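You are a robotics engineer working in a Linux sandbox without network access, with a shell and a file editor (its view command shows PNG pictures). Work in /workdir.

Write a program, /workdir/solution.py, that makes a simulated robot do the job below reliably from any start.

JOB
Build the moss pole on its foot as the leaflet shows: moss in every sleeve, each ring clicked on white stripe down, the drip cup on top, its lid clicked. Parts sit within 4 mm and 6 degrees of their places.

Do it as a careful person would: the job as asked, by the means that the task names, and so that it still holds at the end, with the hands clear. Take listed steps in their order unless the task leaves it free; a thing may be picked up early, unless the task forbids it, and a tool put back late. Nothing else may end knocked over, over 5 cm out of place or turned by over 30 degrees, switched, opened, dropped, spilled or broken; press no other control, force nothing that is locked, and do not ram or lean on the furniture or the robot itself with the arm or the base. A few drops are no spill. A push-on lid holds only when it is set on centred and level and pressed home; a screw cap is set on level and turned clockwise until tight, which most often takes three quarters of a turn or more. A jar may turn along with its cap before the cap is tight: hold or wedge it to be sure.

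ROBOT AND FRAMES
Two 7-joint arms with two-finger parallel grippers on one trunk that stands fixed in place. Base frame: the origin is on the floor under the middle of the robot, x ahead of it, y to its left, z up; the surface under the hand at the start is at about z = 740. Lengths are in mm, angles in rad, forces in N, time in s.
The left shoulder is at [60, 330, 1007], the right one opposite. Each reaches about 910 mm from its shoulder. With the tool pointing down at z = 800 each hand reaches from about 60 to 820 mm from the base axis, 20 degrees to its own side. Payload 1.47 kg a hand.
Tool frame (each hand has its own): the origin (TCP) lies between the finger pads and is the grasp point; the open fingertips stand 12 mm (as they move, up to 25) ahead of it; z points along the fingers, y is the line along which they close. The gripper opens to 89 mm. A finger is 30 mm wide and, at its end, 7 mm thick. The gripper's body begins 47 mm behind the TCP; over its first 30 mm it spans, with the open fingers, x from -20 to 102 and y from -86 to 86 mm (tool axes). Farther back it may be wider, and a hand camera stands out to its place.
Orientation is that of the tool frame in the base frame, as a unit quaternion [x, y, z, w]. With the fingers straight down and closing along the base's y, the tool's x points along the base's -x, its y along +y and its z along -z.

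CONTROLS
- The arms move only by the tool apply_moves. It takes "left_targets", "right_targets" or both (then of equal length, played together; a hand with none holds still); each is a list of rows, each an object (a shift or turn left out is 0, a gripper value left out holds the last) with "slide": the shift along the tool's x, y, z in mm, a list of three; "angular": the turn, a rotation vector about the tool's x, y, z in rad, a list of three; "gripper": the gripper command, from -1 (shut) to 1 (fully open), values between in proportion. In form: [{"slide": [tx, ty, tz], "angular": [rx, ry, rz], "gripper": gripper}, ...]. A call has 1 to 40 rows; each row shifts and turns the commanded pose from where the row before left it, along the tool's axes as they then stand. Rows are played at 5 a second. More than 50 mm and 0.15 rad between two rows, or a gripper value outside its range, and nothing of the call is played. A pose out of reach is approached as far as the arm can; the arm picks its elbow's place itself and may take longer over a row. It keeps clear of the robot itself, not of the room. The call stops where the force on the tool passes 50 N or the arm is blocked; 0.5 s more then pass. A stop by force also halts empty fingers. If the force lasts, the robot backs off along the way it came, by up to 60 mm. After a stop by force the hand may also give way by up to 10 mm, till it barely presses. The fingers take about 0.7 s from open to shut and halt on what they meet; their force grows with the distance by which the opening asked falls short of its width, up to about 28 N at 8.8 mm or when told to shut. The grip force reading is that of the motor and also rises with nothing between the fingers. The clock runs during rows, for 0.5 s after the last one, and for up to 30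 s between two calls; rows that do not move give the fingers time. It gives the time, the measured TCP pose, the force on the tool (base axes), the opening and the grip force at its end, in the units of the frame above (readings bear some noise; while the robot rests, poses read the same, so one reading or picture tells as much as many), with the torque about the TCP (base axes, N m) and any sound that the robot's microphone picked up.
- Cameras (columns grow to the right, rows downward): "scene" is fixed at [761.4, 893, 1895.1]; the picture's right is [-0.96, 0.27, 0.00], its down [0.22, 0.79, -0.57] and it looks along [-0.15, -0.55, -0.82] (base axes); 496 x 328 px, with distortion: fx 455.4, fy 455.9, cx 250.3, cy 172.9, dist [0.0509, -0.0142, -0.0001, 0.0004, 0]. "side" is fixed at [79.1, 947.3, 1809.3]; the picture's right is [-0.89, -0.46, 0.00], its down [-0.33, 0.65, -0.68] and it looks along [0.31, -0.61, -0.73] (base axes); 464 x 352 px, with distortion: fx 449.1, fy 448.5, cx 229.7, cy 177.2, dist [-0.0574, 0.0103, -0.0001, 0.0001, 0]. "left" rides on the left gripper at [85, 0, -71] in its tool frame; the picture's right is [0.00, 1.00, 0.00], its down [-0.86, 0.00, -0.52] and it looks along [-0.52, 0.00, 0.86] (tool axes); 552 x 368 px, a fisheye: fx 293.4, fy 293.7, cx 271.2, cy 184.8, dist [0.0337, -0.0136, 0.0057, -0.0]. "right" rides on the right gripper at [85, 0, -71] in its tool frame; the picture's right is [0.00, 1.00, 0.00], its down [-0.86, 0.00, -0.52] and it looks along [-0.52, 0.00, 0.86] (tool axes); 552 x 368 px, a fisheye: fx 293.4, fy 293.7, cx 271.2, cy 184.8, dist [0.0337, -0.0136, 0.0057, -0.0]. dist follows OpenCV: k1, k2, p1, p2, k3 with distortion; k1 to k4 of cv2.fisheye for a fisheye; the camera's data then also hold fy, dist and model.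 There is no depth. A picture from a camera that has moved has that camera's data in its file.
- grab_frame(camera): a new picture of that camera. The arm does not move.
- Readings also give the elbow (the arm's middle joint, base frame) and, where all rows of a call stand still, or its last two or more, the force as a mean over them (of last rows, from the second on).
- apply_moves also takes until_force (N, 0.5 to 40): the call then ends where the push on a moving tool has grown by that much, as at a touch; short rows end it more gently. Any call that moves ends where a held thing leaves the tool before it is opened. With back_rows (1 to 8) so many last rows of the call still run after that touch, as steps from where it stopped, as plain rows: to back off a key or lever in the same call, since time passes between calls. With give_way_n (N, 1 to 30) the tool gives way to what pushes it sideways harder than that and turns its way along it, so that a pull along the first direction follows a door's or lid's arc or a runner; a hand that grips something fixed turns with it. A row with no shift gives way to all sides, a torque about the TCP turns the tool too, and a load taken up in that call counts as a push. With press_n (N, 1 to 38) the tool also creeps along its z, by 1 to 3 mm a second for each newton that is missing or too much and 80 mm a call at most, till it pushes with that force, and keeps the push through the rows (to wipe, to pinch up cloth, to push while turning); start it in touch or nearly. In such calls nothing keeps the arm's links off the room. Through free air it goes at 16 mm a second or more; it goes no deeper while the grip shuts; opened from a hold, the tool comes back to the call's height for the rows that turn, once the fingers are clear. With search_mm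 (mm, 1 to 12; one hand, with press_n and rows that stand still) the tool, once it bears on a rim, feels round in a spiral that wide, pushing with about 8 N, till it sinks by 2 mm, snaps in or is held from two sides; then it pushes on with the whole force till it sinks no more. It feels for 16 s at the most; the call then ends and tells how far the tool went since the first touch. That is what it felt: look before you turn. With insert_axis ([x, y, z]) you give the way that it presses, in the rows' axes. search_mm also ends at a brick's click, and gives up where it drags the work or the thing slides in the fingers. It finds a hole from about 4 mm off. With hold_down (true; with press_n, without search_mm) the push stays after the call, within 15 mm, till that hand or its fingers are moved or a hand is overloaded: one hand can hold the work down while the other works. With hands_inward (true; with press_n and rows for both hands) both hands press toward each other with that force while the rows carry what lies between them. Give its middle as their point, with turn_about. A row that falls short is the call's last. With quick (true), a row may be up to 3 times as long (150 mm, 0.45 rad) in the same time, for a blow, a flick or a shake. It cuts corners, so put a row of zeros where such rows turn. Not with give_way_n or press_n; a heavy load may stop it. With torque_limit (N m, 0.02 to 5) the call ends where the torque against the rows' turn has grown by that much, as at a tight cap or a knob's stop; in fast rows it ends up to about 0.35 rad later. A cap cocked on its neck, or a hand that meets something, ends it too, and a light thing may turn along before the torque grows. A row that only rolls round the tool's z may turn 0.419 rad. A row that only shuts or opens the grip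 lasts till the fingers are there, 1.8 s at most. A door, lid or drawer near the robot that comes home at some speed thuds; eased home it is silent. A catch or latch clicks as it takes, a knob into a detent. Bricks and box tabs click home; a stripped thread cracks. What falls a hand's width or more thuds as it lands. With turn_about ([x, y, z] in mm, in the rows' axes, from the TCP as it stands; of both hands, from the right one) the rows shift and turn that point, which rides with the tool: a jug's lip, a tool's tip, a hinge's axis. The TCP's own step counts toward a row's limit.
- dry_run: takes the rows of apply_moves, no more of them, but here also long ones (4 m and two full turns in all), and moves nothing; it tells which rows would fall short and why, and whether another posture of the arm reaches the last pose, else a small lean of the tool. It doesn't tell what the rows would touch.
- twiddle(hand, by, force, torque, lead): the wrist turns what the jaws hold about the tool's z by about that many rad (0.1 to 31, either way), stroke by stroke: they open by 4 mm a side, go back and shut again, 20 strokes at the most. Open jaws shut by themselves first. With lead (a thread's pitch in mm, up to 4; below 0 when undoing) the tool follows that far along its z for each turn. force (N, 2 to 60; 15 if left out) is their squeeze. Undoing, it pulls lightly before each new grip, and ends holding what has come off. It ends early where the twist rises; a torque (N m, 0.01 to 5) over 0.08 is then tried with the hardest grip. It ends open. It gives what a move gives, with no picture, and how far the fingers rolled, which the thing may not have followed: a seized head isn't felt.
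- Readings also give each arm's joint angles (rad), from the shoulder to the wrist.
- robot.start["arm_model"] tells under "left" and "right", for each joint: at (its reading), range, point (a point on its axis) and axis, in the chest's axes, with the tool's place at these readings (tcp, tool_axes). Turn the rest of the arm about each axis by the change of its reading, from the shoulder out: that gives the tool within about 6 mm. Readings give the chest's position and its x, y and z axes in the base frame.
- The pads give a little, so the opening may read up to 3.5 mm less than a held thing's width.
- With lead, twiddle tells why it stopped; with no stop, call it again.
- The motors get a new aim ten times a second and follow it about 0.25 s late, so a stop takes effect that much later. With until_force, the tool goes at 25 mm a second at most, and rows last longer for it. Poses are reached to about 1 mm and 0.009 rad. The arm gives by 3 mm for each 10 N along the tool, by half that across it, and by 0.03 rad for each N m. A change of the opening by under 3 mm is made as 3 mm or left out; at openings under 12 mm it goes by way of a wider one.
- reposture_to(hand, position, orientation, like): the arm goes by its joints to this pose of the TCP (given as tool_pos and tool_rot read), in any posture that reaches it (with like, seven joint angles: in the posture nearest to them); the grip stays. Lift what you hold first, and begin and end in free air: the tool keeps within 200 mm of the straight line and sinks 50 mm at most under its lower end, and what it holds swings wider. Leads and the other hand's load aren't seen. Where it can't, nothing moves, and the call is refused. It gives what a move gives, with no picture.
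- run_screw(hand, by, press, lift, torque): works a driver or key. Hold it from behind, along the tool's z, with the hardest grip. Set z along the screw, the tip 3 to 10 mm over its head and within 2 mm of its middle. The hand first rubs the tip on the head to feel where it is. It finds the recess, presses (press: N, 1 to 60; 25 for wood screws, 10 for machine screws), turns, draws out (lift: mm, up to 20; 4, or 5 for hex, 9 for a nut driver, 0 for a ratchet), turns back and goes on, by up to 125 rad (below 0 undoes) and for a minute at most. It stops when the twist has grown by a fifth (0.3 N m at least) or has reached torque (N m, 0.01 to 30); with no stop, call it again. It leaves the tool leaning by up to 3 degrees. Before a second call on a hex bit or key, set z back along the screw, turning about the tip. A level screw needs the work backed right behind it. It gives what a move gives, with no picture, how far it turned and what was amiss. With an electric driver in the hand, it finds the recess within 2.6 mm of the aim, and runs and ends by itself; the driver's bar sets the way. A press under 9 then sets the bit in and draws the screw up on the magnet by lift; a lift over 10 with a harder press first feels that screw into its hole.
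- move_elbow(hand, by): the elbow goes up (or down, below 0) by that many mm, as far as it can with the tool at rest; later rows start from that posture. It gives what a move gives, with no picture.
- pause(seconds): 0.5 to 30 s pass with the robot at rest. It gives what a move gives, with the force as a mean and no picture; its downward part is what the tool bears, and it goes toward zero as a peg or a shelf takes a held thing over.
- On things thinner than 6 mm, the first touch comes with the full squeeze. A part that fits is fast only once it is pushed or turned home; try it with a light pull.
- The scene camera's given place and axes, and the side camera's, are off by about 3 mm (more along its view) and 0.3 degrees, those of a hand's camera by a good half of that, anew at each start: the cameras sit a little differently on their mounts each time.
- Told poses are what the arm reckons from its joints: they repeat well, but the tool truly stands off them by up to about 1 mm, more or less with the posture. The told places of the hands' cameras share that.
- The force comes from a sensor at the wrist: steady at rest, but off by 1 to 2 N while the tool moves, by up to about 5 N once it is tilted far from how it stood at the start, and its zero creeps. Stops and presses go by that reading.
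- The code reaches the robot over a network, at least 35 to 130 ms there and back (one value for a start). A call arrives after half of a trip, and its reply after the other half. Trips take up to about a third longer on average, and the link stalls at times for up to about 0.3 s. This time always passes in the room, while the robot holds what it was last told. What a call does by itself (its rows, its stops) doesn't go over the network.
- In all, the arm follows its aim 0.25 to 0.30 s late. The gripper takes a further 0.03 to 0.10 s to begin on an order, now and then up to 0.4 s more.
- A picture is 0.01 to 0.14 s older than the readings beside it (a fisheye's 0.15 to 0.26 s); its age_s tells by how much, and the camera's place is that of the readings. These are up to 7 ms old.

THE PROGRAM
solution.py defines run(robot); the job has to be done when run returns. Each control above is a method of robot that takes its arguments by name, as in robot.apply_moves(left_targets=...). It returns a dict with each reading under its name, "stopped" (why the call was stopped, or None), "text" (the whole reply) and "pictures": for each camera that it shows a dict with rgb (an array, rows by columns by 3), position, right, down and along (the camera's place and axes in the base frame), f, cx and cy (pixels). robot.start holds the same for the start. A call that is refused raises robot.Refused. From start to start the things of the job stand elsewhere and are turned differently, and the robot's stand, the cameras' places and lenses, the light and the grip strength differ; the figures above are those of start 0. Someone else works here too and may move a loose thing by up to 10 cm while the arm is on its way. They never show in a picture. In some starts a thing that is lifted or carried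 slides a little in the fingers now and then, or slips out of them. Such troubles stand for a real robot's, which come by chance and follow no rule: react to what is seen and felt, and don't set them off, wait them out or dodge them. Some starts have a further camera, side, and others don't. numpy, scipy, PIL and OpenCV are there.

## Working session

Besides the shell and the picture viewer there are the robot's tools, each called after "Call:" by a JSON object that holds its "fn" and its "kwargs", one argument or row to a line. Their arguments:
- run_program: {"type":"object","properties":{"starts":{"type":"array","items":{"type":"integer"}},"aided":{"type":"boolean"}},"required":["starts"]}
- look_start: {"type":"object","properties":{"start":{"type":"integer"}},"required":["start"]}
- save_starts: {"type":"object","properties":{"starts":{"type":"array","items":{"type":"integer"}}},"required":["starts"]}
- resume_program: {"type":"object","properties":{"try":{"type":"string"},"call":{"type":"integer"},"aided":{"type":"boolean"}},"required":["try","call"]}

Start 0 reads:
clock: 0.0
left_tool_pos: [405.3, 223.5, 1078.4]
left_tool_rot: [0.0, 1.0, 0.0, 0.0]
left_ft_force: [0.0, 0.0, 0.0]
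left_torque: [0.0, 0.0, 0.0]
left_grip_width: 88.8
left_grip_force: 0.1
left_joint angles: [0.639, -0.414, -0.269, 2.108, -0.108, 1.435, -2.737]
left_elbow: [10.9, 384.0, 1296.0]
right_tool_pos: [444.1, -131.1, 1001.7]
right_tool_rot: [0.0, 1.0, 0.0, 0.0]
right_ft_force: [0.0, 0.0, 0.0]
right_torque: [0.0, 0.0, 0.0]
right_grip_width: 88.8
right_grip_force: 0.1
right_joint angles: [0.927, -0.161, -0.422, 2.098, -0.07, 1.19, -2.606]
right_elbow: [78.0, -342.0, 1304.1]
chest position: [0.1, 0.1, 1006.8]
chest axes: [[1.0, 0.0, 0.0], [0.0, 1.0, 0.0], [0.0, 0.0, 1.0]]
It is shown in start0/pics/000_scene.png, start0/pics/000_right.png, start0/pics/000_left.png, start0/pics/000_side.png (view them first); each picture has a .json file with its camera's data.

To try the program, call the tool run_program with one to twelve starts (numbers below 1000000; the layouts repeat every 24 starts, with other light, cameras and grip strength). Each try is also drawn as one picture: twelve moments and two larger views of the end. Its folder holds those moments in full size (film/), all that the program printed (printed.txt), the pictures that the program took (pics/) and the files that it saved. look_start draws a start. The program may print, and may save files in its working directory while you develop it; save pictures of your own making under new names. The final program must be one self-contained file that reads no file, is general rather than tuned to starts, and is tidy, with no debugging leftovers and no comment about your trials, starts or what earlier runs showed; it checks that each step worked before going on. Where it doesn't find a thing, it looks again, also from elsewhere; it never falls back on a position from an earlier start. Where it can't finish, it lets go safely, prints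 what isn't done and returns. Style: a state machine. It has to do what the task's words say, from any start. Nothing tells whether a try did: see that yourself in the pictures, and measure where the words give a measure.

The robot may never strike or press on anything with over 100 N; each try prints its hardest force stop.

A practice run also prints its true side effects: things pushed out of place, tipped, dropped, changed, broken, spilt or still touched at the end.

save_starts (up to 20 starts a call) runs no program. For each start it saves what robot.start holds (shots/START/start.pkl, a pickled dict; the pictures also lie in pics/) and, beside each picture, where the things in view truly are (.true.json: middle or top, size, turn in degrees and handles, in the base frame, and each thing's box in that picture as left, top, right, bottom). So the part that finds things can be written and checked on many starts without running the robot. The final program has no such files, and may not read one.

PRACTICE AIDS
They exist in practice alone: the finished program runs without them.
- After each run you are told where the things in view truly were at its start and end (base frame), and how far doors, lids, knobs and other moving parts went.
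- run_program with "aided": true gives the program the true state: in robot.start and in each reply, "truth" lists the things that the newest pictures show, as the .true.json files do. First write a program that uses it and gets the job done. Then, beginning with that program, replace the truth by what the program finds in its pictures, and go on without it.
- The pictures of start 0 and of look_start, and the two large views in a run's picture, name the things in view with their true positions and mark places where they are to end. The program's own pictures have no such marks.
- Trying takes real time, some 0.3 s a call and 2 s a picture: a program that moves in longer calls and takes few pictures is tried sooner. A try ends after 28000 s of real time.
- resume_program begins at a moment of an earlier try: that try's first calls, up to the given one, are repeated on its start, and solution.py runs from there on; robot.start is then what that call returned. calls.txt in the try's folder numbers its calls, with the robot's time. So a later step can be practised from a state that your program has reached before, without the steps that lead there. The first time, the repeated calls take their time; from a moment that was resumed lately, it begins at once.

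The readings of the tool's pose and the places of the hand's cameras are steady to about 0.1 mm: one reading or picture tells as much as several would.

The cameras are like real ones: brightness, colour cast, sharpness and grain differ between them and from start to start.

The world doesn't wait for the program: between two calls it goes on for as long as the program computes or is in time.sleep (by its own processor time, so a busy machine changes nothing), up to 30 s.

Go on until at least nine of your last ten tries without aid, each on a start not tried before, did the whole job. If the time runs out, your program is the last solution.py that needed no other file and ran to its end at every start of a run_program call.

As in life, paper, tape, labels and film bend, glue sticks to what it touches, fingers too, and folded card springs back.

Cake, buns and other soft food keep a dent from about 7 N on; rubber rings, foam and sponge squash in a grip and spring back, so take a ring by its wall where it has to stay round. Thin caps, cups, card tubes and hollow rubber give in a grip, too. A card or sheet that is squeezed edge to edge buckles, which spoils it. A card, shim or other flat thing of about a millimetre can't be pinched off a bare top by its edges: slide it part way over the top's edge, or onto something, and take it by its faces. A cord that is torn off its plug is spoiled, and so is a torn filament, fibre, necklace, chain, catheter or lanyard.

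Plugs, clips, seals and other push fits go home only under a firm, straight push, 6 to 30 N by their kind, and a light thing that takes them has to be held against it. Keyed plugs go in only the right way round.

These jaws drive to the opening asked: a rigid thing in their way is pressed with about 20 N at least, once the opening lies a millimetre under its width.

```bash
cd /workdir; ls -laR . | head -50; cat start0/pics/*.json; python -V; nproc; free -g
```

```text
.:
total 16
drwxr-xr-x  4 agent agent 4096 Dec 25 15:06 .
drwxr-xr-x 22 root  root  4096 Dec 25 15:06 ..
drwxr-xr-x  2 agent agent 4096 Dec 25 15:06 pics
drwxr-xr-x  3 agent agent 4096 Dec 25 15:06 start0

./pics:
total 8
drwxr-xr-x 2 agent agent 4096 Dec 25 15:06 .
drwxr-xr-x 4 agent agent 4096 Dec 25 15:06 ..

./start0:
total 12
drwxr-xr-x 3 agent agent 4096 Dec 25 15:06 .
drwxr-xr-x 4 agent agent 4096 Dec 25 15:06 ..
drwxr-xr-x 2 agent agent 4096 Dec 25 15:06 pics

./start0/pics:
total 1124
drwxr-xr-x 2 agent agent   4096 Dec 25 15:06 .
drwxr-xr-x 3 agent agent   4096 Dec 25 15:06 ..
-rw-r--r-- 1 agent agent    267 Jan  1  1970 000_left.json
-rw-r--r-- 1 agent agent 269433 Jan  1  1970 000_left.png
-rw-r--r-- 1 agent agent    265 Jan  1  1970 000_right.json
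-rw-r--r-- 1 agent agent 278526 Jan  1  1970 000_right.png
-rw-r--r-- 1 agent agent    273 Jan  1  1970 000_scene.json
-rw-r--r-- 1 agent agent 289688 Jan  1  1970 000_scene.png
-rw-r--r-- 1 agent agent    272 Jan  1  1970 000_side.json
-rw-r--r-- 1 agent agent 285413 Jan  1  1970 000_side.png
{"position": [319.9, 222.8, 1149.3], "right": [-0.0011, 1.0, -0.0001], "down": [0.8562, 0.001, 0.5167], "along": [0.5167, 0.0005, -0.8562], "f": 293.4, "cx": 271.2, "cy": 184.8, "fy": 293.7, "dist": [0.0337, -0.0136, 0.0057, -0.0], "model": "fisheye", "age_s": 0.216}{"position": [358.9, -131.2, 1071.6], "right": [-0.0017, 1.0, 0.0], "down": [0.8558, 0.0015, 0.5173], "along": [0.5173, 0.0008, -0.8558], "f": 293.4, "cx": 271.2, "cy": 184.8, "fy": 293.7, "dist": [0.0337, -0.0136, 0.0057, -0.0], "model": "fisheye", "age_s": 0.225}{"position": [761.4, 893.0, 1895.1], "right": [-0.9639, 0.2663, 0.0], "down": [0.2179, 0.7888, -0.5747], "along": [-0.153, -0.554, -0.8183], "f": 455.4, "cx": 250.3, "cy": 172.9, "fy": 455.9, "dist": [0.0509, -0.0142, -0.0001, 0.0004, 0], "model": "radial", "age_s": 0.037}{"position": [79.1, 947.3, 1809.3], "right": [-0.8895, -0.4569, 0.0], "down": [-0.3335, 0.6493, -0.6835], "along": [0.3123, -0.608, -0.73], "f": 449.1, "cx": 229.7, "cy": 177.2, "fy": 448.5, "dist": [-0.0574, 0.0103, -0.0001, 0.0001, 0], "model": "radial", "age_s": 0.022}Python 3.13.15
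2
               total        used        free      shared  buff/cache   available
Mem:               3           0           3           0           0           3
Swap:              0           0           0
```

View /workdir/start0/pics/000_scene.png

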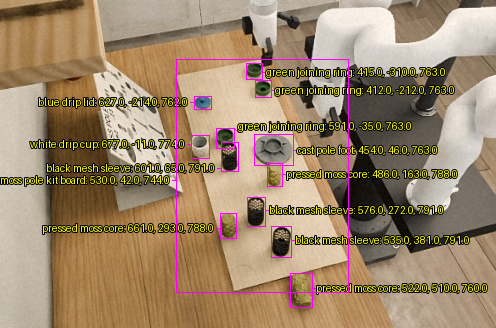

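View /workdir/start0/pics/000_right.png

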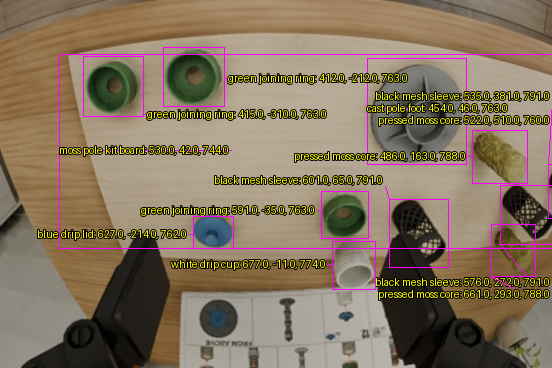

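View /workdir/start0/pics/000_left.png

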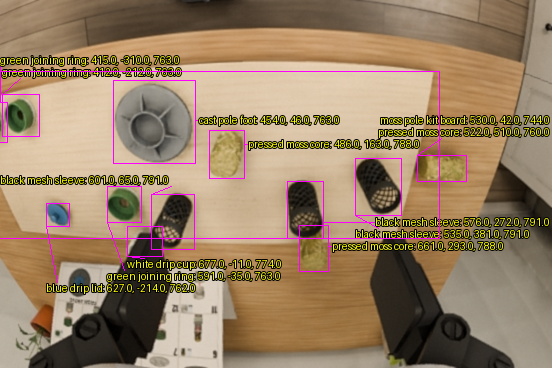

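View /workdir/start0/pics/000_side.png

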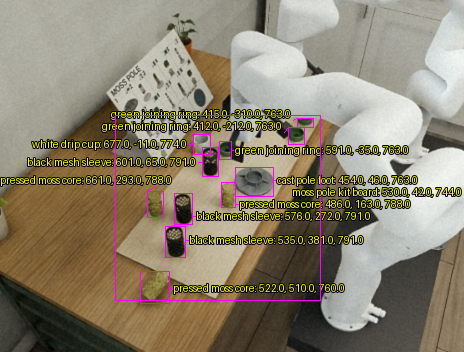

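Call:
{"fn": "save_starts", "kwargs": {
  "starts": [0,1,2,3,4,5,6,7,8,9,10,11]
}}

```text
shots/0: start.pkl, pics/000_scene.true.json, pics/000_right.true.json, pics/000_left.true.json, pics/000_side.true.json
shots/1: start.pkl, pics/000_scene.true.json, pics/000_right.true.json, pics/000_left.true.json, pics/000_side.true.json
shots/2: start.pkl, pics/000_scene.true.json, pics/000_right.true.json, pics/000_left.true.json, pics/000_side.true.json
shots/3: start.pkl, pics/000_scene.true.json, pics/000_right.true.json, pics/000_left.true.json, pics/000_side.true.json
shots/4: start.pkl, pics/000_scene.true.json, pics/000_right.true.json, pics/000_left.true.json, pics/000_side.true.json
shots/5: start.pkl, pics/000_scene.true.json, pics/000_right.true.json, pics/000_left.true.json, pics/000_side.true.json
shots/6: start.pkl, pics/000_scene.true.json, pics/000_right.true.json, pics/000_left.true.json, pics/000_side.true.json
shots/7: start.pkl, pics/000_scene.true.json, pics/000_right.true.json, pics/000_left.true.json, pics/000_side.true.json
shots/8: start.pkl, pics/000_scene.true.json, pics/000_right.true.json, pics/000_left.true.json, pics/000_side.true.json
shots/9: start.pkl, pics/000_scene.true.json, pics/000_right.true.json, pics/000_left.true.json, pics/000_side.true.json
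shots/10: start.pkl, pics/000_scene.true.json, pics/000_right.true.json, pics/000_left.true.json, pics/000_side.true.json
shots/11: start.pkl, pics/000_scene.true.json, pics/000_right.true.json, pics/000_left.true.json, pics/000_side.true.json
```

```bash
cd /workdir; ls -R shots/0; cat shots/0/pics/000_scene.true.json; python -c "
import pickle
d=pickle.load(open('shots/0/start.pkl','rb'))
for k,v in d.items():
    if k=='pictures':
        for c,p in v.items(): print(c,{a:(b if a!='rgb' else b.shape) for a,b in p.items()})
    else: print(k,repr(v))
"; pip list 2>/dev/null
```

```text
shots/0:
pics
start.pkl

shots/0/pics:
000_left.json
000_left.png
000_left.true.json
000_right.json
000_right.png
000_right.true.json
000_scene.json
000_scene.png
000_scene.true.json
000_side.json
000_side.png
000_side.true.json
{"time_s": 0.0, "things": [{"name": "cast pole foot", "centre": [454.0, 46.0, 763.0], "size": [124.0, 124.0, 28.0], "yaw": -83.0, "tilt": 0, "foot_top_z": [749.0, 777.0], "box": [254, 134, 293, 165]}, {"name": "black mesh sleeve", "centre": [576.0, 272.0, 791.0], "size": [48.0, 48.0, 85.0], "yaw": -104.0, "tilt": 0, "foot_top_z": [749.0, 834.0], "box": [247, 197, 265, 226]}, {"name": "pressed moss core", "centre": [486.0, 163.0, 788.0], "size": [40.0, 40.0, 79.0], "yaw": 149.0, "tilt": 0, "foot_top_z": [749.0, 828.0], "box": [267, 163, 282, 186]}, {"name": "black mesh sleeve", "centre": [601.0, 65.0, 791.0], "size": [48.0, 48.0, 85.0], "yaw": -141.0, "tilt": 0, "foot_top_z": [749.0, 834.0], "box": [221, 142, 238, 171]}, {"name": "pressed moss core", "centre": [522.0, 510.0, 760.0], "size": [40.0, 40.0, 79.0], "yaw": 177.0, "tilt": 90, "foot_top_z": [736.0, 784.0], "box": [290, 273, 312, 307]}, {"name": "black mesh sleeve", "centre": [535.0, 381.0, 791.0], "size":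 [48.0, 48.0, 85.0], "yaw": -143.0, "tilt": 0, "foot_top_z": [749.0, 834.0], "box": [271, 226, 291, 257]}, {"name": "pressed moss core", "centre": [661.0, 293.0, 788.0], "size": [40.0, 40.0, 79.0], "yaw": 165.0, "tilt": 0, "foot_top_z": [749.0, 828.0], "box": [220, 213, 236, 238]}, {"name": "white drip cup", "centre": [677.0, -11.0, 774.0], "size": [54.0, 54.0, 50.0], "yaw": 5.0, "tilt": 0, "foot_top_z": [749.0, 799.0], "box": [191, 135, 209, 158]}, {"name": "green joining ring", "centre": [591.0, -35.0, 763.0], "size": [56.0, 56.0, 29.0], "yaw": 168.0, "tilt": 0, "foot_top_z": [749.0, 778.0], "box": [216, 128, 234, 148]}, {"name": "green joining ring", "centre": [412.0, -212.0, 763.0], "size": [56.0, 56.0, 29.0], "yaw": 144.0, "tilt": 0, "foot_top_z": [749.0, 778.0], "box": [255, 80, 271, 97]}, {"name": "green joining ring", "centre": [415.0, -310.0, 763.0], "size": [56.0, 56.0, 29.0], "yaw": 26.0, "tilt": 0, "foot_top_z": [749.0, 778.0], "box": [246, 63, 262, 79]}, {"name": "blue drip lid", "centre": [627.0, -214.0, 762.0], "size": [56.0, 56.0, 27.0], "yaw": 29.0, "tilt": 0, "foot_top_z": [749.0, 776.0], "box": [194, 96, 211, 109]}, {"name": "moss pole kit board", "centre": [530.0, 42.0, 744.0], "size": [840.0, 320.0, 9.0], "yaw": -90.0, "tilt": 0, "foot_top_z": [740.0, 749.0], "box": [176, 59, 348, 292]}]}stopped None
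text 'clock: 0.0\nleft_tool_pos: [405.3, 223.5, 1078.4]\nleft_tool_rot: [0.0, 1.0, 0.0, 0.0]\nleft_ft_force: [0.0, 0.0, 0.0]\nleft_torque: [0.0, 0.0, 0.0]\nleft_grip_width: 88.8\nleft_grip_force: 0.1\nleft_joint angles: [0.639, -0.414, -0.269, 2.108, -0.108, 1.435, -2.737]\nleft_elbow: [10.9, 384.0, 1296.0]\nright_tool_pos: [444.1, -131.1, 1001.7]\nright_tool_rot: [0.0, 1.0, 0.0, 0.0]\nright_ft_force: [0.0, 0.0, 0.0]\nright_torque: [0.0, 0.0, 0.0]\nright_grip_width: 88.8\nright_grip_force: 0.1\nright_joint angles: [0.927, -0.161, -0.422, 2.098, -0.07, 1.19, -2.606]\nright_elbow: [78.0, -342.0, 1304.1]\nchest position: [0.1, 0.1, 1006.8]\nchest axes: [[1.0, 0.0, 0.0], [0.0, 1.0, 0.0], [0.0, 0.0, 1.0]]'
clock 0.0
left_tool_pos [405.3, 223.5, 1078.4]
left_tool_rot [0.0, 1.0, 0.0, 0.0]
left_ft_force [0.0, 0.0, 0.0]
left_torque [0.0, 0.0, 0.0]
left_grip_width 88.8
left_grip_force 0.1
left_joint angles [0.639, -0.414, -0.269, 2.108, -0.108, 1.435, -2.737]
left_elbow [10.9, 384.0, 1296.0]
right_tool_pos [444.1, -131.1, 1001.7]
right_tool_rot [0.0, 1.0, 0.0, 0.0]
right_ft_force [0.0, 0.0, 0.0]
right_torque [0.0, 0.0, 0.0]
right_grip_width 88.8
right_grip_force 0.1
right_joint angles [0.927, -0.161, -0.422, 2.098, -0.07, 1.19, -2.606]
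right_elbow [78.0, -342.0, 1304.1]
chest position [0.1, 0.1, 1006.8]
chest axes [[1.0, 0.0, 0.0], [0.0, 1.0, 0.0], [0.0, 0.0, 1.0]]
scene {'position': array([ 761.4,  893. , 1895.1]), 'right': array([-0.9639,  0.2663,  0.    ]), 'down': array([ 0.2179,  0.7888, -0.5747]), 'along': array([-0.153 , -0.554 , -0.8183]), 'f': 455.4, 'cx': 250.3, 'cy': 172.9, 'fy': 455.9, 'dist': array([ 0.0509, -0.0142, -0.0001,  0.0004,  0.    ]), 'model': 'radial', 'age_s': 0.037, 'rgb': (328, 496, 3)}
right {'position': array([ 358.9, -131.2, 1071.6]), 'right': array([-0.0017,  1.    ,  0.    ]), 'down': array([0.8558, 0.0015, 0.5173]), 'along': array([ 5.173e-01,  8.000e-04, -8.558e-01]), 'f': 293.4, 'cx': 271.2, 'cy': 184.8, 'fy': 293.7, 'dist': array([ 0.0337, -0.0136,  0.0057, -0.    ]), 'model': 'fisheye', 'age_s': 0.225, 'rgb': (368, 552, 3)}
left {'position': array([ 319.9,  222.8, 1149.3]), 'right': array([-1.1e-03,  1.0e+00, -1.0e-04]), 'down': array([0.8562, 0.001 , 0.5167]), 'along': array([ 5.167e-01,  5.000e-04, -8.562e-01]), 'f': 293.4, 'cx': 271.2, 'cy': 184.8, 'fy': 293.7, 'dist': array([ 0.0337, -0.0136,  0.0057, -0.    ]), 'model': 'fisheye', 'age_s': 0.216, 'rgb': (368, 552, 3)}
side {'position': array([  79.1,  947.3, 1809.3]), 'right': array([-0.8895, -0.4569,  0.    ]), 'down': array([-0.3335,  0.6493, -0.6835]), 'along': array([ 0.3123, -0.608 , -0.73  ]), 'f': 449.1, 'cx': 229.7, 'cy': 177.2, 'fy': 448.5, 'dist': array([-0.0574,  0.0103, -0.0001,  0.0001,  0.    ]), 'model': 'radial', 'age_s': 0.022, 'rgb': (352, 464, 3)}
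arm_model {'left': {'at': [0.63844, -0.41399, -0.26913, 2.10871, -0.10786, 1.43484, -2.7358], 'range': [[-3.05433, 3.05433], [-2.02458, 2.05949], [-3.05433, 3.05433], [-0.05236, 3.15905], [-3.05433, 3.05433], [-1.65806, 3.10669], [-3.05433, 3.05433]], 'point': [[60.0, 330.0, 0.0], [60.0, 330.0, 0.0], [-34.7, 400.3, 268.2], [10.9, 383.8, 288.6], [335.5, 253.4, 318.4], [335.5, 253.4, 318.4], [405.3, 223.4, 221.3]], 'axis': [[0.0, 0.0, -1.0], [0.596, 0.803, 0.0], [0.3231, -0.2398, -0.9155], [0.3791, 0.9192, -0.107], [-0.9102, 0.3912, 0.136], [0.3949, 0.9187, -0.0002], [0.0005, 0.0001, 1.0]], 'slides': [False, False, False, False, False, False, False], 'tcp': [405.2, 223.4, 71.5], 'tool_axes': [[-1.0, 0.0001, 0.0005], [0.0001, 1.0, -0.0001], [-0.0005, -0.0001, -1.0]]}, 'right': {'at': [0.92729, -0.16005, -0.4222, 2.09823, -0.07051, 1.18997, -2.60595], 'range': [[-3.05433, 3.05433], [-2.02458, 2.05949], [-3.05433, 3.05433], [-0.05236, 3.15905], [-3.05433, 3.05433], [-1.65806, 3.10669], [-3.05433, 3.05433]], 'point': [[60.0, -330.0, 0.0], [60.0, -330.0, 0.0], [32.0, -367.4, 289.3], [77.5, -342.5, 296.9], [378.4, -170.0, 241.5], [378.4, -170.0, 241.5], [443.8, -131.2, 144.5]], 'axis': [[0.0, 0.0, 1.0], [-0.8, 0.6, 0.0], [-0.0957, -0.1275, 0.9872], [-0.4871, 0.8709, 0.0653], [0.7983, 0.4743, -0.3713], [-0.5108, 0.8597, -0.0001], [0.0005, 0.0002, -1.0]], 'slides': [False, False, False, False, False, False, False], 'tcp': [443.9, -131.2, -5.3], 'tool_axes': [[-1.0, -0.0006, -0.0005], [-0.0006, 1.0, 0.0002], [0.0005, 0.0002, -1.0]]}}
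```

Call:
{"fn": "save_starts", "kwargs": {
  "starts": [12,13,14,15,16,17,18,19,20,21,22,23]
}}

```text
shots/12: start.pkl, pics/000_scene.true.json, pics/000_right.true.json, pics/000_left.true.json, pics/000_side.true.json
shots/13: start.pkl, pics/000_scene.true.json, pics/000_right.true.json, pics/000_left.true.json, pics/000_side.true.json
shots/14: start.pkl, pics/000_scene.true.json, pics/000_right.true.json, pics/000_left.true.json, pics/000_side.true.json
shots/15: start.pkl, pics/000_scene.true.json, pics/000_right.true.json, pics/000_left.true.json, pics/000_side.true.json
shots/16: start.pkl, pics/000_scene.true.json, pics/000_right.true.json, pics/000_left.true.json, pics/000_side.true.json
shots/17: start.pkl, pics/000_scene.true.json, pics/000_right.true.json, pics/000_left.true.json, pics/000_side.true.json
shots/18: start.pkl, pics/000_scene.true.json, pics/000_right.true.json, pics/000_left.true.json, pics/000_side.true.json
shots/19: start.pkl, pics/000_scene.true.json, pics/000_right.true.json, pics/000_left.true.json, pics/000_side.true.json
shots/20: start.pkl, pics/000_scene.true.json, pics/000_right.true.json, pics/000_left.true.json, pics/000_side.true.json
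shots/21: start.pkl, pics/000_scene.true.json, pics/000_right.true.json, pics/000_left.true.json, pics/000_side.true.json
shots/22: start.pkl, pics/000_scene.true.json, pics/000_right.true.json, pics/000_left.true.json, pics/000_side.true.json
shots/23: start.pkl, pics/000_scene.true.json, pics/000_right.true.json, pics/000_left.true.json, pics/000_side.true.json
```

```bash
cd /workdir; cat > lay.py <<'E'
import json,glob,pickle,numpy as np
for s in range(24):
    d=pickle.load(open(f'shots/{s}/start.pkl','rb'))
    T={}
    for f in glob.glob(f'shots/{s}/pics/*.true.json'):
        for t in json.load(open(f))['things']:
            T[(t['name'],tuple(t['centre']))]=t
    print('---',s,d['left_tool_pos'],d['right_tool_pos'],d['chest position'],list(d['pictures']), d['pictures']['scene']['position'])
    by={}
    for k,t in sorted(T.items()):
        by.setdefault(t['name'].split()[-1],[]).append(t)
    print('  '+' | '.join(n+str([int(x) for x in v[0]['size']]).replace(' ','')+': '+' '.join(f"({t['centre'][0]:.0f},{t['centre'][1]:.0f},{t['centre'][2]:.0f}"+(f",t{t['tilt']}" if t['tilt'] else '')+(f",y{t['yaw']:.0f}" if (t['tilt'] or n=='board') else '')+')' for t in v) for n,v in by.items()))
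E
python lay.py
```

```text
--- 0 [405.3, 223.5, 1078.4] [444.1, -131.1, 1001.7] [0.1, 0.1, 1006.8] ['scene', 'right', 'left', 'side'] [ 761.4  893.  1895.1]
  sleeve[48,48,85]: (535,381,791) (576,272,791) (601,65,791) | lid[56,56,27]: (627,-214,762) | foot[124,124,28]: (454,46,763) | ring[56,56,29]: (412,-212,763) (415,-310,763) (591,-35,763) | board[840,320,9]: (530,42,744,y-90) | core[40,40,79]: (486,163,788) (522,510,760,t90,y177) (661,293,788) | cup[54,54,50]: (677,-11,774)
--- 1 [441.3, 139.0, 1039.0] [540.5, -265.8, 1009.3] [-0.2, -0.1, 1006.9] ['scene', 'right', 'left', 'side'] [ 164.3  990.3 1621.6]
  sleeve[48,48,85]: (448,196,791) (572,356,791) (583,77,791) | lid[56,56,27]: (529,-393,762) | foot[124,124,28]: (488,-59,763) | ring[56,56,29]: (321,-35,763) (332,-142,763) (385,-296,763) | board[840,320,9]: (480,-61,744,y-91) | leaflet[420,193,265]: (878,-149,873) | core[40,40,79]: (343,43,788) (484,99,788) (526,178,788) | cup[54,54,50]: (550,-277,774)
--- 2 [388.9, 44.6, 1090.9] [413.0, -338.1, 1025.7] [0.1, -0.1, 1006.9] ['scene', 'right', 'left', 'side'] [ -152.8 -1015.1  1606.1]
  sleeve[48,48,85]: (523,42,791) (590,278,791) (613,102,791) | lid[56,56,27]: (520,-473,762) | foot[124,124,28]: (556,-120,763) | ring[56,56,29]: (388,-418,763) (407,44,763) (414,-321,763) | board[840,320,9]: (538,-91,744,y-89) | core[40,40,79]: (419,185,788) (515,315,788) (613,30,788) | cup[54,54,50]: (648,-234,774)
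--- 3 [388.0, 52.6, 1094.5] [423.7, -396.2, 1097.5] [-0.0, -0.1, 1006.9] ['scene', 'right', 'left', 'side'] [ 137.3 -838.6 1443.2]
  sleeve[48,48,85]: (397,178,791) (546,-205,791) (578,56,791) | lid[56,56,27]: (499,-466,762) | foot[124,124,28]: (345,-124,763) | ring[56,56,29]: (284,-326,763) (374,-541,763) (401,-381,763) | board[840,320,9]: (430,-160,744,y-90) | leaflet[420,193,265]: (775,-309,873) | core[40,40,79]: (296,12,788) (310,78,788) (410,56,788) | cup[54,54,50]: (255,-447,770,t17,y-167)
--- 4 [406.6, 221.4, 1071.9] [453.1, -92.4, 1038.7] [0.2, -0.2, 1007.0] ['scene', 'right', 'left', 'side'] [ 513.4  834.4 1425.4]
  sleeve[48,48,85]: (328,0,791) (436,242,791) (478,337,791) | lid[56,56,27]: (462,-472,762) | foot[124,124,28]: (492,-76,763) | ring[56,56,29]: (353,-401,763) (369,-103,763) (620,-280,763) | board[840,320,9]: (485,-75,744,y-88) | leaflet[420,193,265]: (827,-157,873) | core[40,40,79]: (381,391,760,t90,y2) (453,100,788) (499,166,788) | cup[54,54,50]: (405,-316,774)
--- 5 [390.0, 45.6, 1098.2] [423.5, -324.7, 1017.1] [0.0, 0.1, 1006.9] ['scene', 'right', 'left', 'side'] [ 662.1 -689.9 1646.2]
  sleeve[48,48,85]: (429,-55,791) (520,193,791) (656,-14,791) | lid[56,56,27]: (571,-515,762) | foot[124,124,28]: (498,-172,763) | ring[56,56,29]: (363,-167,763,t19,y-64) (397,-539,763,t2,y122) (574,-348,763) | board[840,320,9]: (527,-135,744,y-87) | core[40,40,79]: (404,169,788) (567,92,788) (640,247,788) | cup[54,54,50]: (629,-258,774)
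--- 6 [433.9, 159.8, 1050.8] [438.2, -149.2, 1051.3] [-0.1, 0.2, 1007.0] ['scene', 'right', 'left', 'side'] [ 168.  -781.5 1470.7]
  sleeve[48,48,85]: (373,-3,791) (501,295,791) (628,-12,791) | lid[56,56,27]: (568,-340,762) | foot[124,124,28]: (505,-62,763) | ring[56,56,29]: (329,-408,763) (347,-75,763) (423,-216,763) | board[840,320,9]: (481,-39,744,y-91) | core[40,40,79]: (363,223,788) (387,74,788) (415,142,788) | cup[54,54,50]: (622,73,774)
--- 7 [426.9, 179.3, 1045.2] [425.7, -179.8, 1028.8] [0.1, -0.0, 1007.0] ['scene', 'right', 'left', 'side'] [ 144.5  692.1 1482.6]
  sleeve[48,48,85]: (368,308,791) (476,128,791) (531,-162,791) | lid[56,56,27]: (440,-286,762) | foot[124,124,28]: (435,-53,763) | ring[56,56,29]: (259,-256,761,t15,y2) (294,-349,763) (404,-196,763) | board[840,320,9]: (424,-6,744,y-89) | leaflet[420,193,265]: (789,-129,873) | core[40,40,79]: (301,161,788) (380,130,788) (539,397,788) | cup[54,54,50]: (315,-33,774)
--- 8 [410.0, 214.2, 1047.9] [444.2, -130.7, 1026.8] [0.3, -0.1, 1007.1] ['scene', 'right', 'left', 'side'] [ 780.4  922.9 1854.6]
  sleeve[48,48,85]: (347,405,791) (461,367,791) (523,179,791) | lid[56,56,27]: (563,-290,762) | foot[124,124,28]: (490,14,763) | ring[56,56,29]: (308,-219,761,t14,y142) (328,-74,763) (432,-156,763) | board[840,320,9]: (480,-10,744,y-90) | leaflet[420,193,265]: (850,-111,873) | core[40,40,79]: (326,137,788) (370,250,788) (623,219,788) | cup[54,54,50]: (630,-123,774)
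--- 9 [383.5, 78.2, 1083.8] [385.3, -256.9, 1098.2] [0.0, -0.0, 1007.0] ['scene', 'right', 'left', 'side'] [ 693.3  449.7 1641. ]
  sleeve[48,48,85]: (389,238,791) (494,-160,791) (522,199,791) | lid[56,56,27]: (462,-396,762) | foot[124,124,28]: (291,-20,763) | ring[56,56,29]: (277,-493,763) (277,-187,763) (349,-313,763) | board[840,320,9]: (380,-110,744,y-90) | leaflet[420,193,265]: (742,-200,873) | core[40,40,79]: (383,99,788) (431,357,760,t90,y2) (503,83,788) | cup[54,54,50]: (484,-67,774)
--- 10 [399.2, 288.1, 1096.9] [450.7, -107.1, 1040.8] [-0.1, -0.1, 1007.0] ['scene', 'right', 'left', 'side'] [  99.   830.6 1392.2]
  sleeve[48,48,85]: (317,448,791) (342,-71,791) (415,372,791) | lid[56,56,27]: (398,-277,762) | foot[124,124,28]: (415,40,763) | ring[56,56,29]: (211,-198,762,t16,y-106) (221,13,763) (511,-133,763) | board[840,320,9]: (380,40,744,y-90) | leaflet[420,193,265]: (680,-35,873) | core[40,40,79]: (278,104,788) (346,235,788) (461,204,788) | cup[54,54,50]: (355,-184,774)
--- 11 [432.1, 430.5, 1049.2] [390.8, -27.6, 1081.0] [0.0, 0.2, 1006.8] ['scene', 'right', 'left', 'side'] [ 799.7 -523.6 1570.2]
  sleeve[48,48,85]: (271,414,791) (383,444,791) (411,373,791) | lid[56,56,27]: (475,-260,762) | foot[124,124,28]: (377,20,763) | ring[56,56,29]: (222,6,763,t19,y-61) (266,-374,763) (489,-171,763) | board[840,320,9]: (386,29,744,y-89) | leaflet[420,193,265]: (751,-83,873) | core[40,40,79]: (236,129,788) (254,263,788) (490,322,788) | cup[54,54,50]: (233,-119,774)
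--- 12 [429.3, 346.3, 1075.5] [460.0, -53.1, 988.5] [0.0, -0.1, 1007.0] ['scene', 'right', 'left', 'side'] [ 220.  -789.7 1468.4]
  sleeve[48,48,85]: (224,57,791) (416,380,791) (510,408,791) | lid[56,56,27]: (369,-375,762) | foot[124,124,28]: (418,39,763) | ring[56,56,29]: (246,-383,761,t15,y176) (307,153,763) (513,-101,763) | board[840,320,9]: (383,39,744,y-89) | leaflet[420,193,265]: (715,-79,873) | core[40,40,79]: (233,162,788) (266,387,788) (277,313,788) | cup[54,54,50]: (307,-145,774)
--- 13 [431.1, 166.7, 1053.5] [408.8, -270.7, 1097.5] [-0.1, 0.1, 1006.9] ['scene', 'right', 'left', 'side'] [ 719.8 -666.1 1561.8]
  sleeve[48,48,85]: (261,91,791) (386,155,791) (465,88,791) | lid[56,56,27]: (458,-487,762) | foot[124,124,28]: (415,-179,763) | ring[56,56,29]: (219,-426,763) (269,-107,763) (505,-380,763) | board[840,320,9]: (380,-178,744,y-92) | leaflet[420,193,265]: (671,-348,873) | core[40,40,79]: (371,41,788) (516,-201,788) (526,195,788) | cup[54,54,50]: (421,-294,774)
--- 14 [362.8, 147.2, 1082.5] [407.6, -218.7, 1075.3] [0.1, 0.1, 1006.9] ['scene', 'right', 'left', 'side'] [-158.3  391.2 1714. ]
  sleeve[48,48,85]: (224,235,791) (323,193,791) (377,424,764,t90,y-179) | lid[56,56,27]: (398,-373,762) | foot[124,124,28]: (323,-69,763) | ring[56,56,29]: (213,-386,762,t17,y-50) (249,-208,763) (493,-233,763) | board[840,320,9]: (380,-60,744,y-90) | leaflet[420,193,265]: (689,-263,873) | core[40,40,79]: (226,121,788) (279,315,788) (508,152,788) | cup[54,54,50]: (308,-463,774)
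--- 15 [437.2, 279.5, 1011.7] [430.9, -169.3, 1025.8] [0.0, -0.0, 1007.0] ['scene', 'right', 'left', 'side'] [ 743.4 -733.4 1940.8]
  sleeve[48,48,85]: (330,264,791) (340,187,791) (438,301,791) | lid[56,56,27]: (576,-299,762) | foot[124,124,28]: (515,-10,763) | ring[56,56,29]: (332,-246,763) (355,-148,763) (516,-128,763) | board[840,320,9]: (480,-10,744,y-90) | core[40,40,79]: (386,-50,788) (536,146,788) (572,404,788) | cup[54,54,50]: (384,41,774)
--- 16 [460.9, 42.1, 1012.9] [430.2, -337.6, 1023.0] [-0.1, 0.1, 1007.1] ['scene', 'right', 'left', 'side'] [ 212.7  666.9 1385.2]
  sleeve[48,48,85]: (416,-1,791) (492,194,791) (569,89,791) | lid[56,56,27]: (555,-408,762) | foot[124,124,28]: (434,-201,763) | ring[56,56,29]: (310,-378,763) (318,-60,763) (349,-478,763) | board[840,320,9]: (430,-110,744,y-90) | core[40,40,79]: (288,295,788) (291,48,788) (490,45,788) | cup[54,54,50]: (306,-150,774)
--- 17 [385.8, 254.9, 1076.5] [449.6, -109.0, 1026.1] [0.0, -0.2, 1007.1] ['scene', 'right', 'left', 'side'] [  54.6 -764.  1364.9]
  sleeve[48,48,85]: (459,337,791) (557,300,791) (572,-45,791) | lid[56,56,27]: (529,-325,762) | foot[124,124,28]: (451,32,763) | ring[56,56,29]: (261,-300,762,t16,y-120) (314,-56,763) (350,-361,763) | board[840,320,9]: (430,40,744,y-90) | leaflet[420,193,265]: (769,-57,873) | core[40,40,79]: (307,265,788) (316,107,788) (382,272,788) | cup[54,54,50]: (314,-165,774)
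--- 18 [423.5, 187.9, 1062.7] [438.0, -150.7, 1050.8] [0.1, -0.1, 1007.0] ['scene', 'right', 'left', 'side'] [ 314.  -874.4 1451.9]
  sleeve[48,48,85]: (352,300,791) (476,193,791) (549,-31,791) | lid[56,56,27]: (552,-476,762) | foot[124,124,28]: (513,-178,763) | ring[56,56,29]: (349,-474,763) (354,-101,763) (552,-357,763) | board[840,320,9]: (475,-112,744,y-89) | core[40,40,79]: (336,217,788) (584,265,788) (610,179,788) | cup[54,54,50]: (305,-359,770,t17,y99)
--- 19 [381.2, 261.9, 1086.3] [385.2, -73.2, 1090.6] [-0.1, -0.1, 1006.8] ['scene', 'right', 'left', 'side'] [ 251.9 -752.1 1421.4]
  sleeve[48,48,85]: (514,471,764,t90,y-180) (523,301,791) (587,205,791) | lid[56,56,27]: (573,-390,762) | foot[124,124,28]: (454,44,763) | ring[56,56,29]: (365,-335,761,t15,y-32) (473,-184,763) (598,102,763) | board[840,320,9]: (532,-17,744,y-89) | core[40,40,79]: (375,352,788) (396,251,788) (434,458,760,t90,y-2) | cup[54,54,50]: (615,-171,774)
--- 20 [439.4, 145.3, 1041.2] [405.4, -224.6, 1047.2] [0.0, -0.1, 1007.2] ['scene', 'right', 'left', 'side'] [ 815.5 -604.2 1466.6]
  sleeve[48,48,85]: (223,87,791) (403,154,791) (519,141,791) | lid[56,56,27]: (507,-381,762) | foot[124,124,28]: (415,-113,763) | ring[56,56,29]: (235,-429,763) (237,-248,763) (278,-77,763) | board[840,320,9]: (380,-114,744,y-88) | leaflet[420,193,265]: (757,-215,873) | core[40,40,79]: (357,82,788) (419,41,788) (489,51,788) | cup[54,54,50]: (328,-455,774)
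--- 21 [438.0, 148.9, 1028.2] [430.2, -234.0, 1055.3] [0.0, 0.2, 1007.1] ['scene', 'right', 'left', 'side'] [ 317.2 -874.5 1429.6]
  sleeve[48,48,85]: (274,345,791) (380,289,791) (476,351,791) | lid[56,56,27]: (475,-371,762) | foot[124,124,28]: (380,-70,763) | ring[56,56,29]: (218,-157,761,t14,y44) (246,-459,763) (327,-372,763) | board[840,320,9]: (388,-65,744,y-89) | leaflet[420,193,265]: (720,-252,873) | core[40,40,79]: (232,104,788) (310,52,788) (467,227,788) | cup[54,54,50]: (505,-88,774)
--- 22 [389.1, 250.3, 1063.4] [390.2, -39.2, 1081.9] [-0.1, -0.1, 1007.0] ['scene', 'right', 'left', 'side'] [  307.8 -1126.8  1587.3]
  sleeve[48,48,85]: (495,423,791) (616,319,791) (617,405,791) | lid[56,56,27]: (551,-284,762) | foot[124,124,28]: (488,59,763) | ring[56,56,29]: (320,-337,762,t17,y67) (359,-158,763) (417,-259,763) | board[840,320,9]: (487,49,744,y-90) | core[40,40,79]: (333,-30,788) (352,404,788) (363,96,788) | cup[54,54,50]: (611,-87,774)
--- 23 [421.6, 191.7, 1069.7] [439.8, -143.3, 1034.9] [-0.1, 0.1, 1007.0] ['scene', 'right', 'left', 'side'] [ 336.4 -827.7 1407.3]
  sleeve[48,48,85]: (397,131,791) (415,401,791) (437,294,791) | lid[56,56,27]: (371,-416,762) | foot[124,124,28]: (380,-25,763) | ring[56,56,29]: (284,-429,763) (301,-320,763) (505,-176,763) | board[840,320,9]: (380,-10,744,y-90) | leaflet[420,193,265]: (755,-152,873) | core[40,40,79]: (224,301,788) (260,132,788) (430,209,788) | cup[54,54,50]: (518,-2,774)
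```

```bash
cd /workdir; mkdir -p v; python -c "
import cv2,numpy as np
for g in range(2):
    ims=[]
    for s in range(g*12,g*12+12):
        im=cv2.imread(f'shots/{s}/pics/000_scene.png'); im=cv2.resize(im,(496,328)); cv2.putText(im,str(s),(5,25),0,1,(0,0,255),2); ims.append(im)
    cv2.imwrite(f'v/scene{g}.png',np.vstack([np.hstack(ims[i*3:i*3+3]) for i in range(4)]))
im=cv2.imread('shots/0/pics/000_right.png'); cv2.imwrite('v/a.png',cv2.resize(im,None,fx=3,fy=3,interpolation=cv2.INTER_CUBIC))
"
```

```text
(no output)
```

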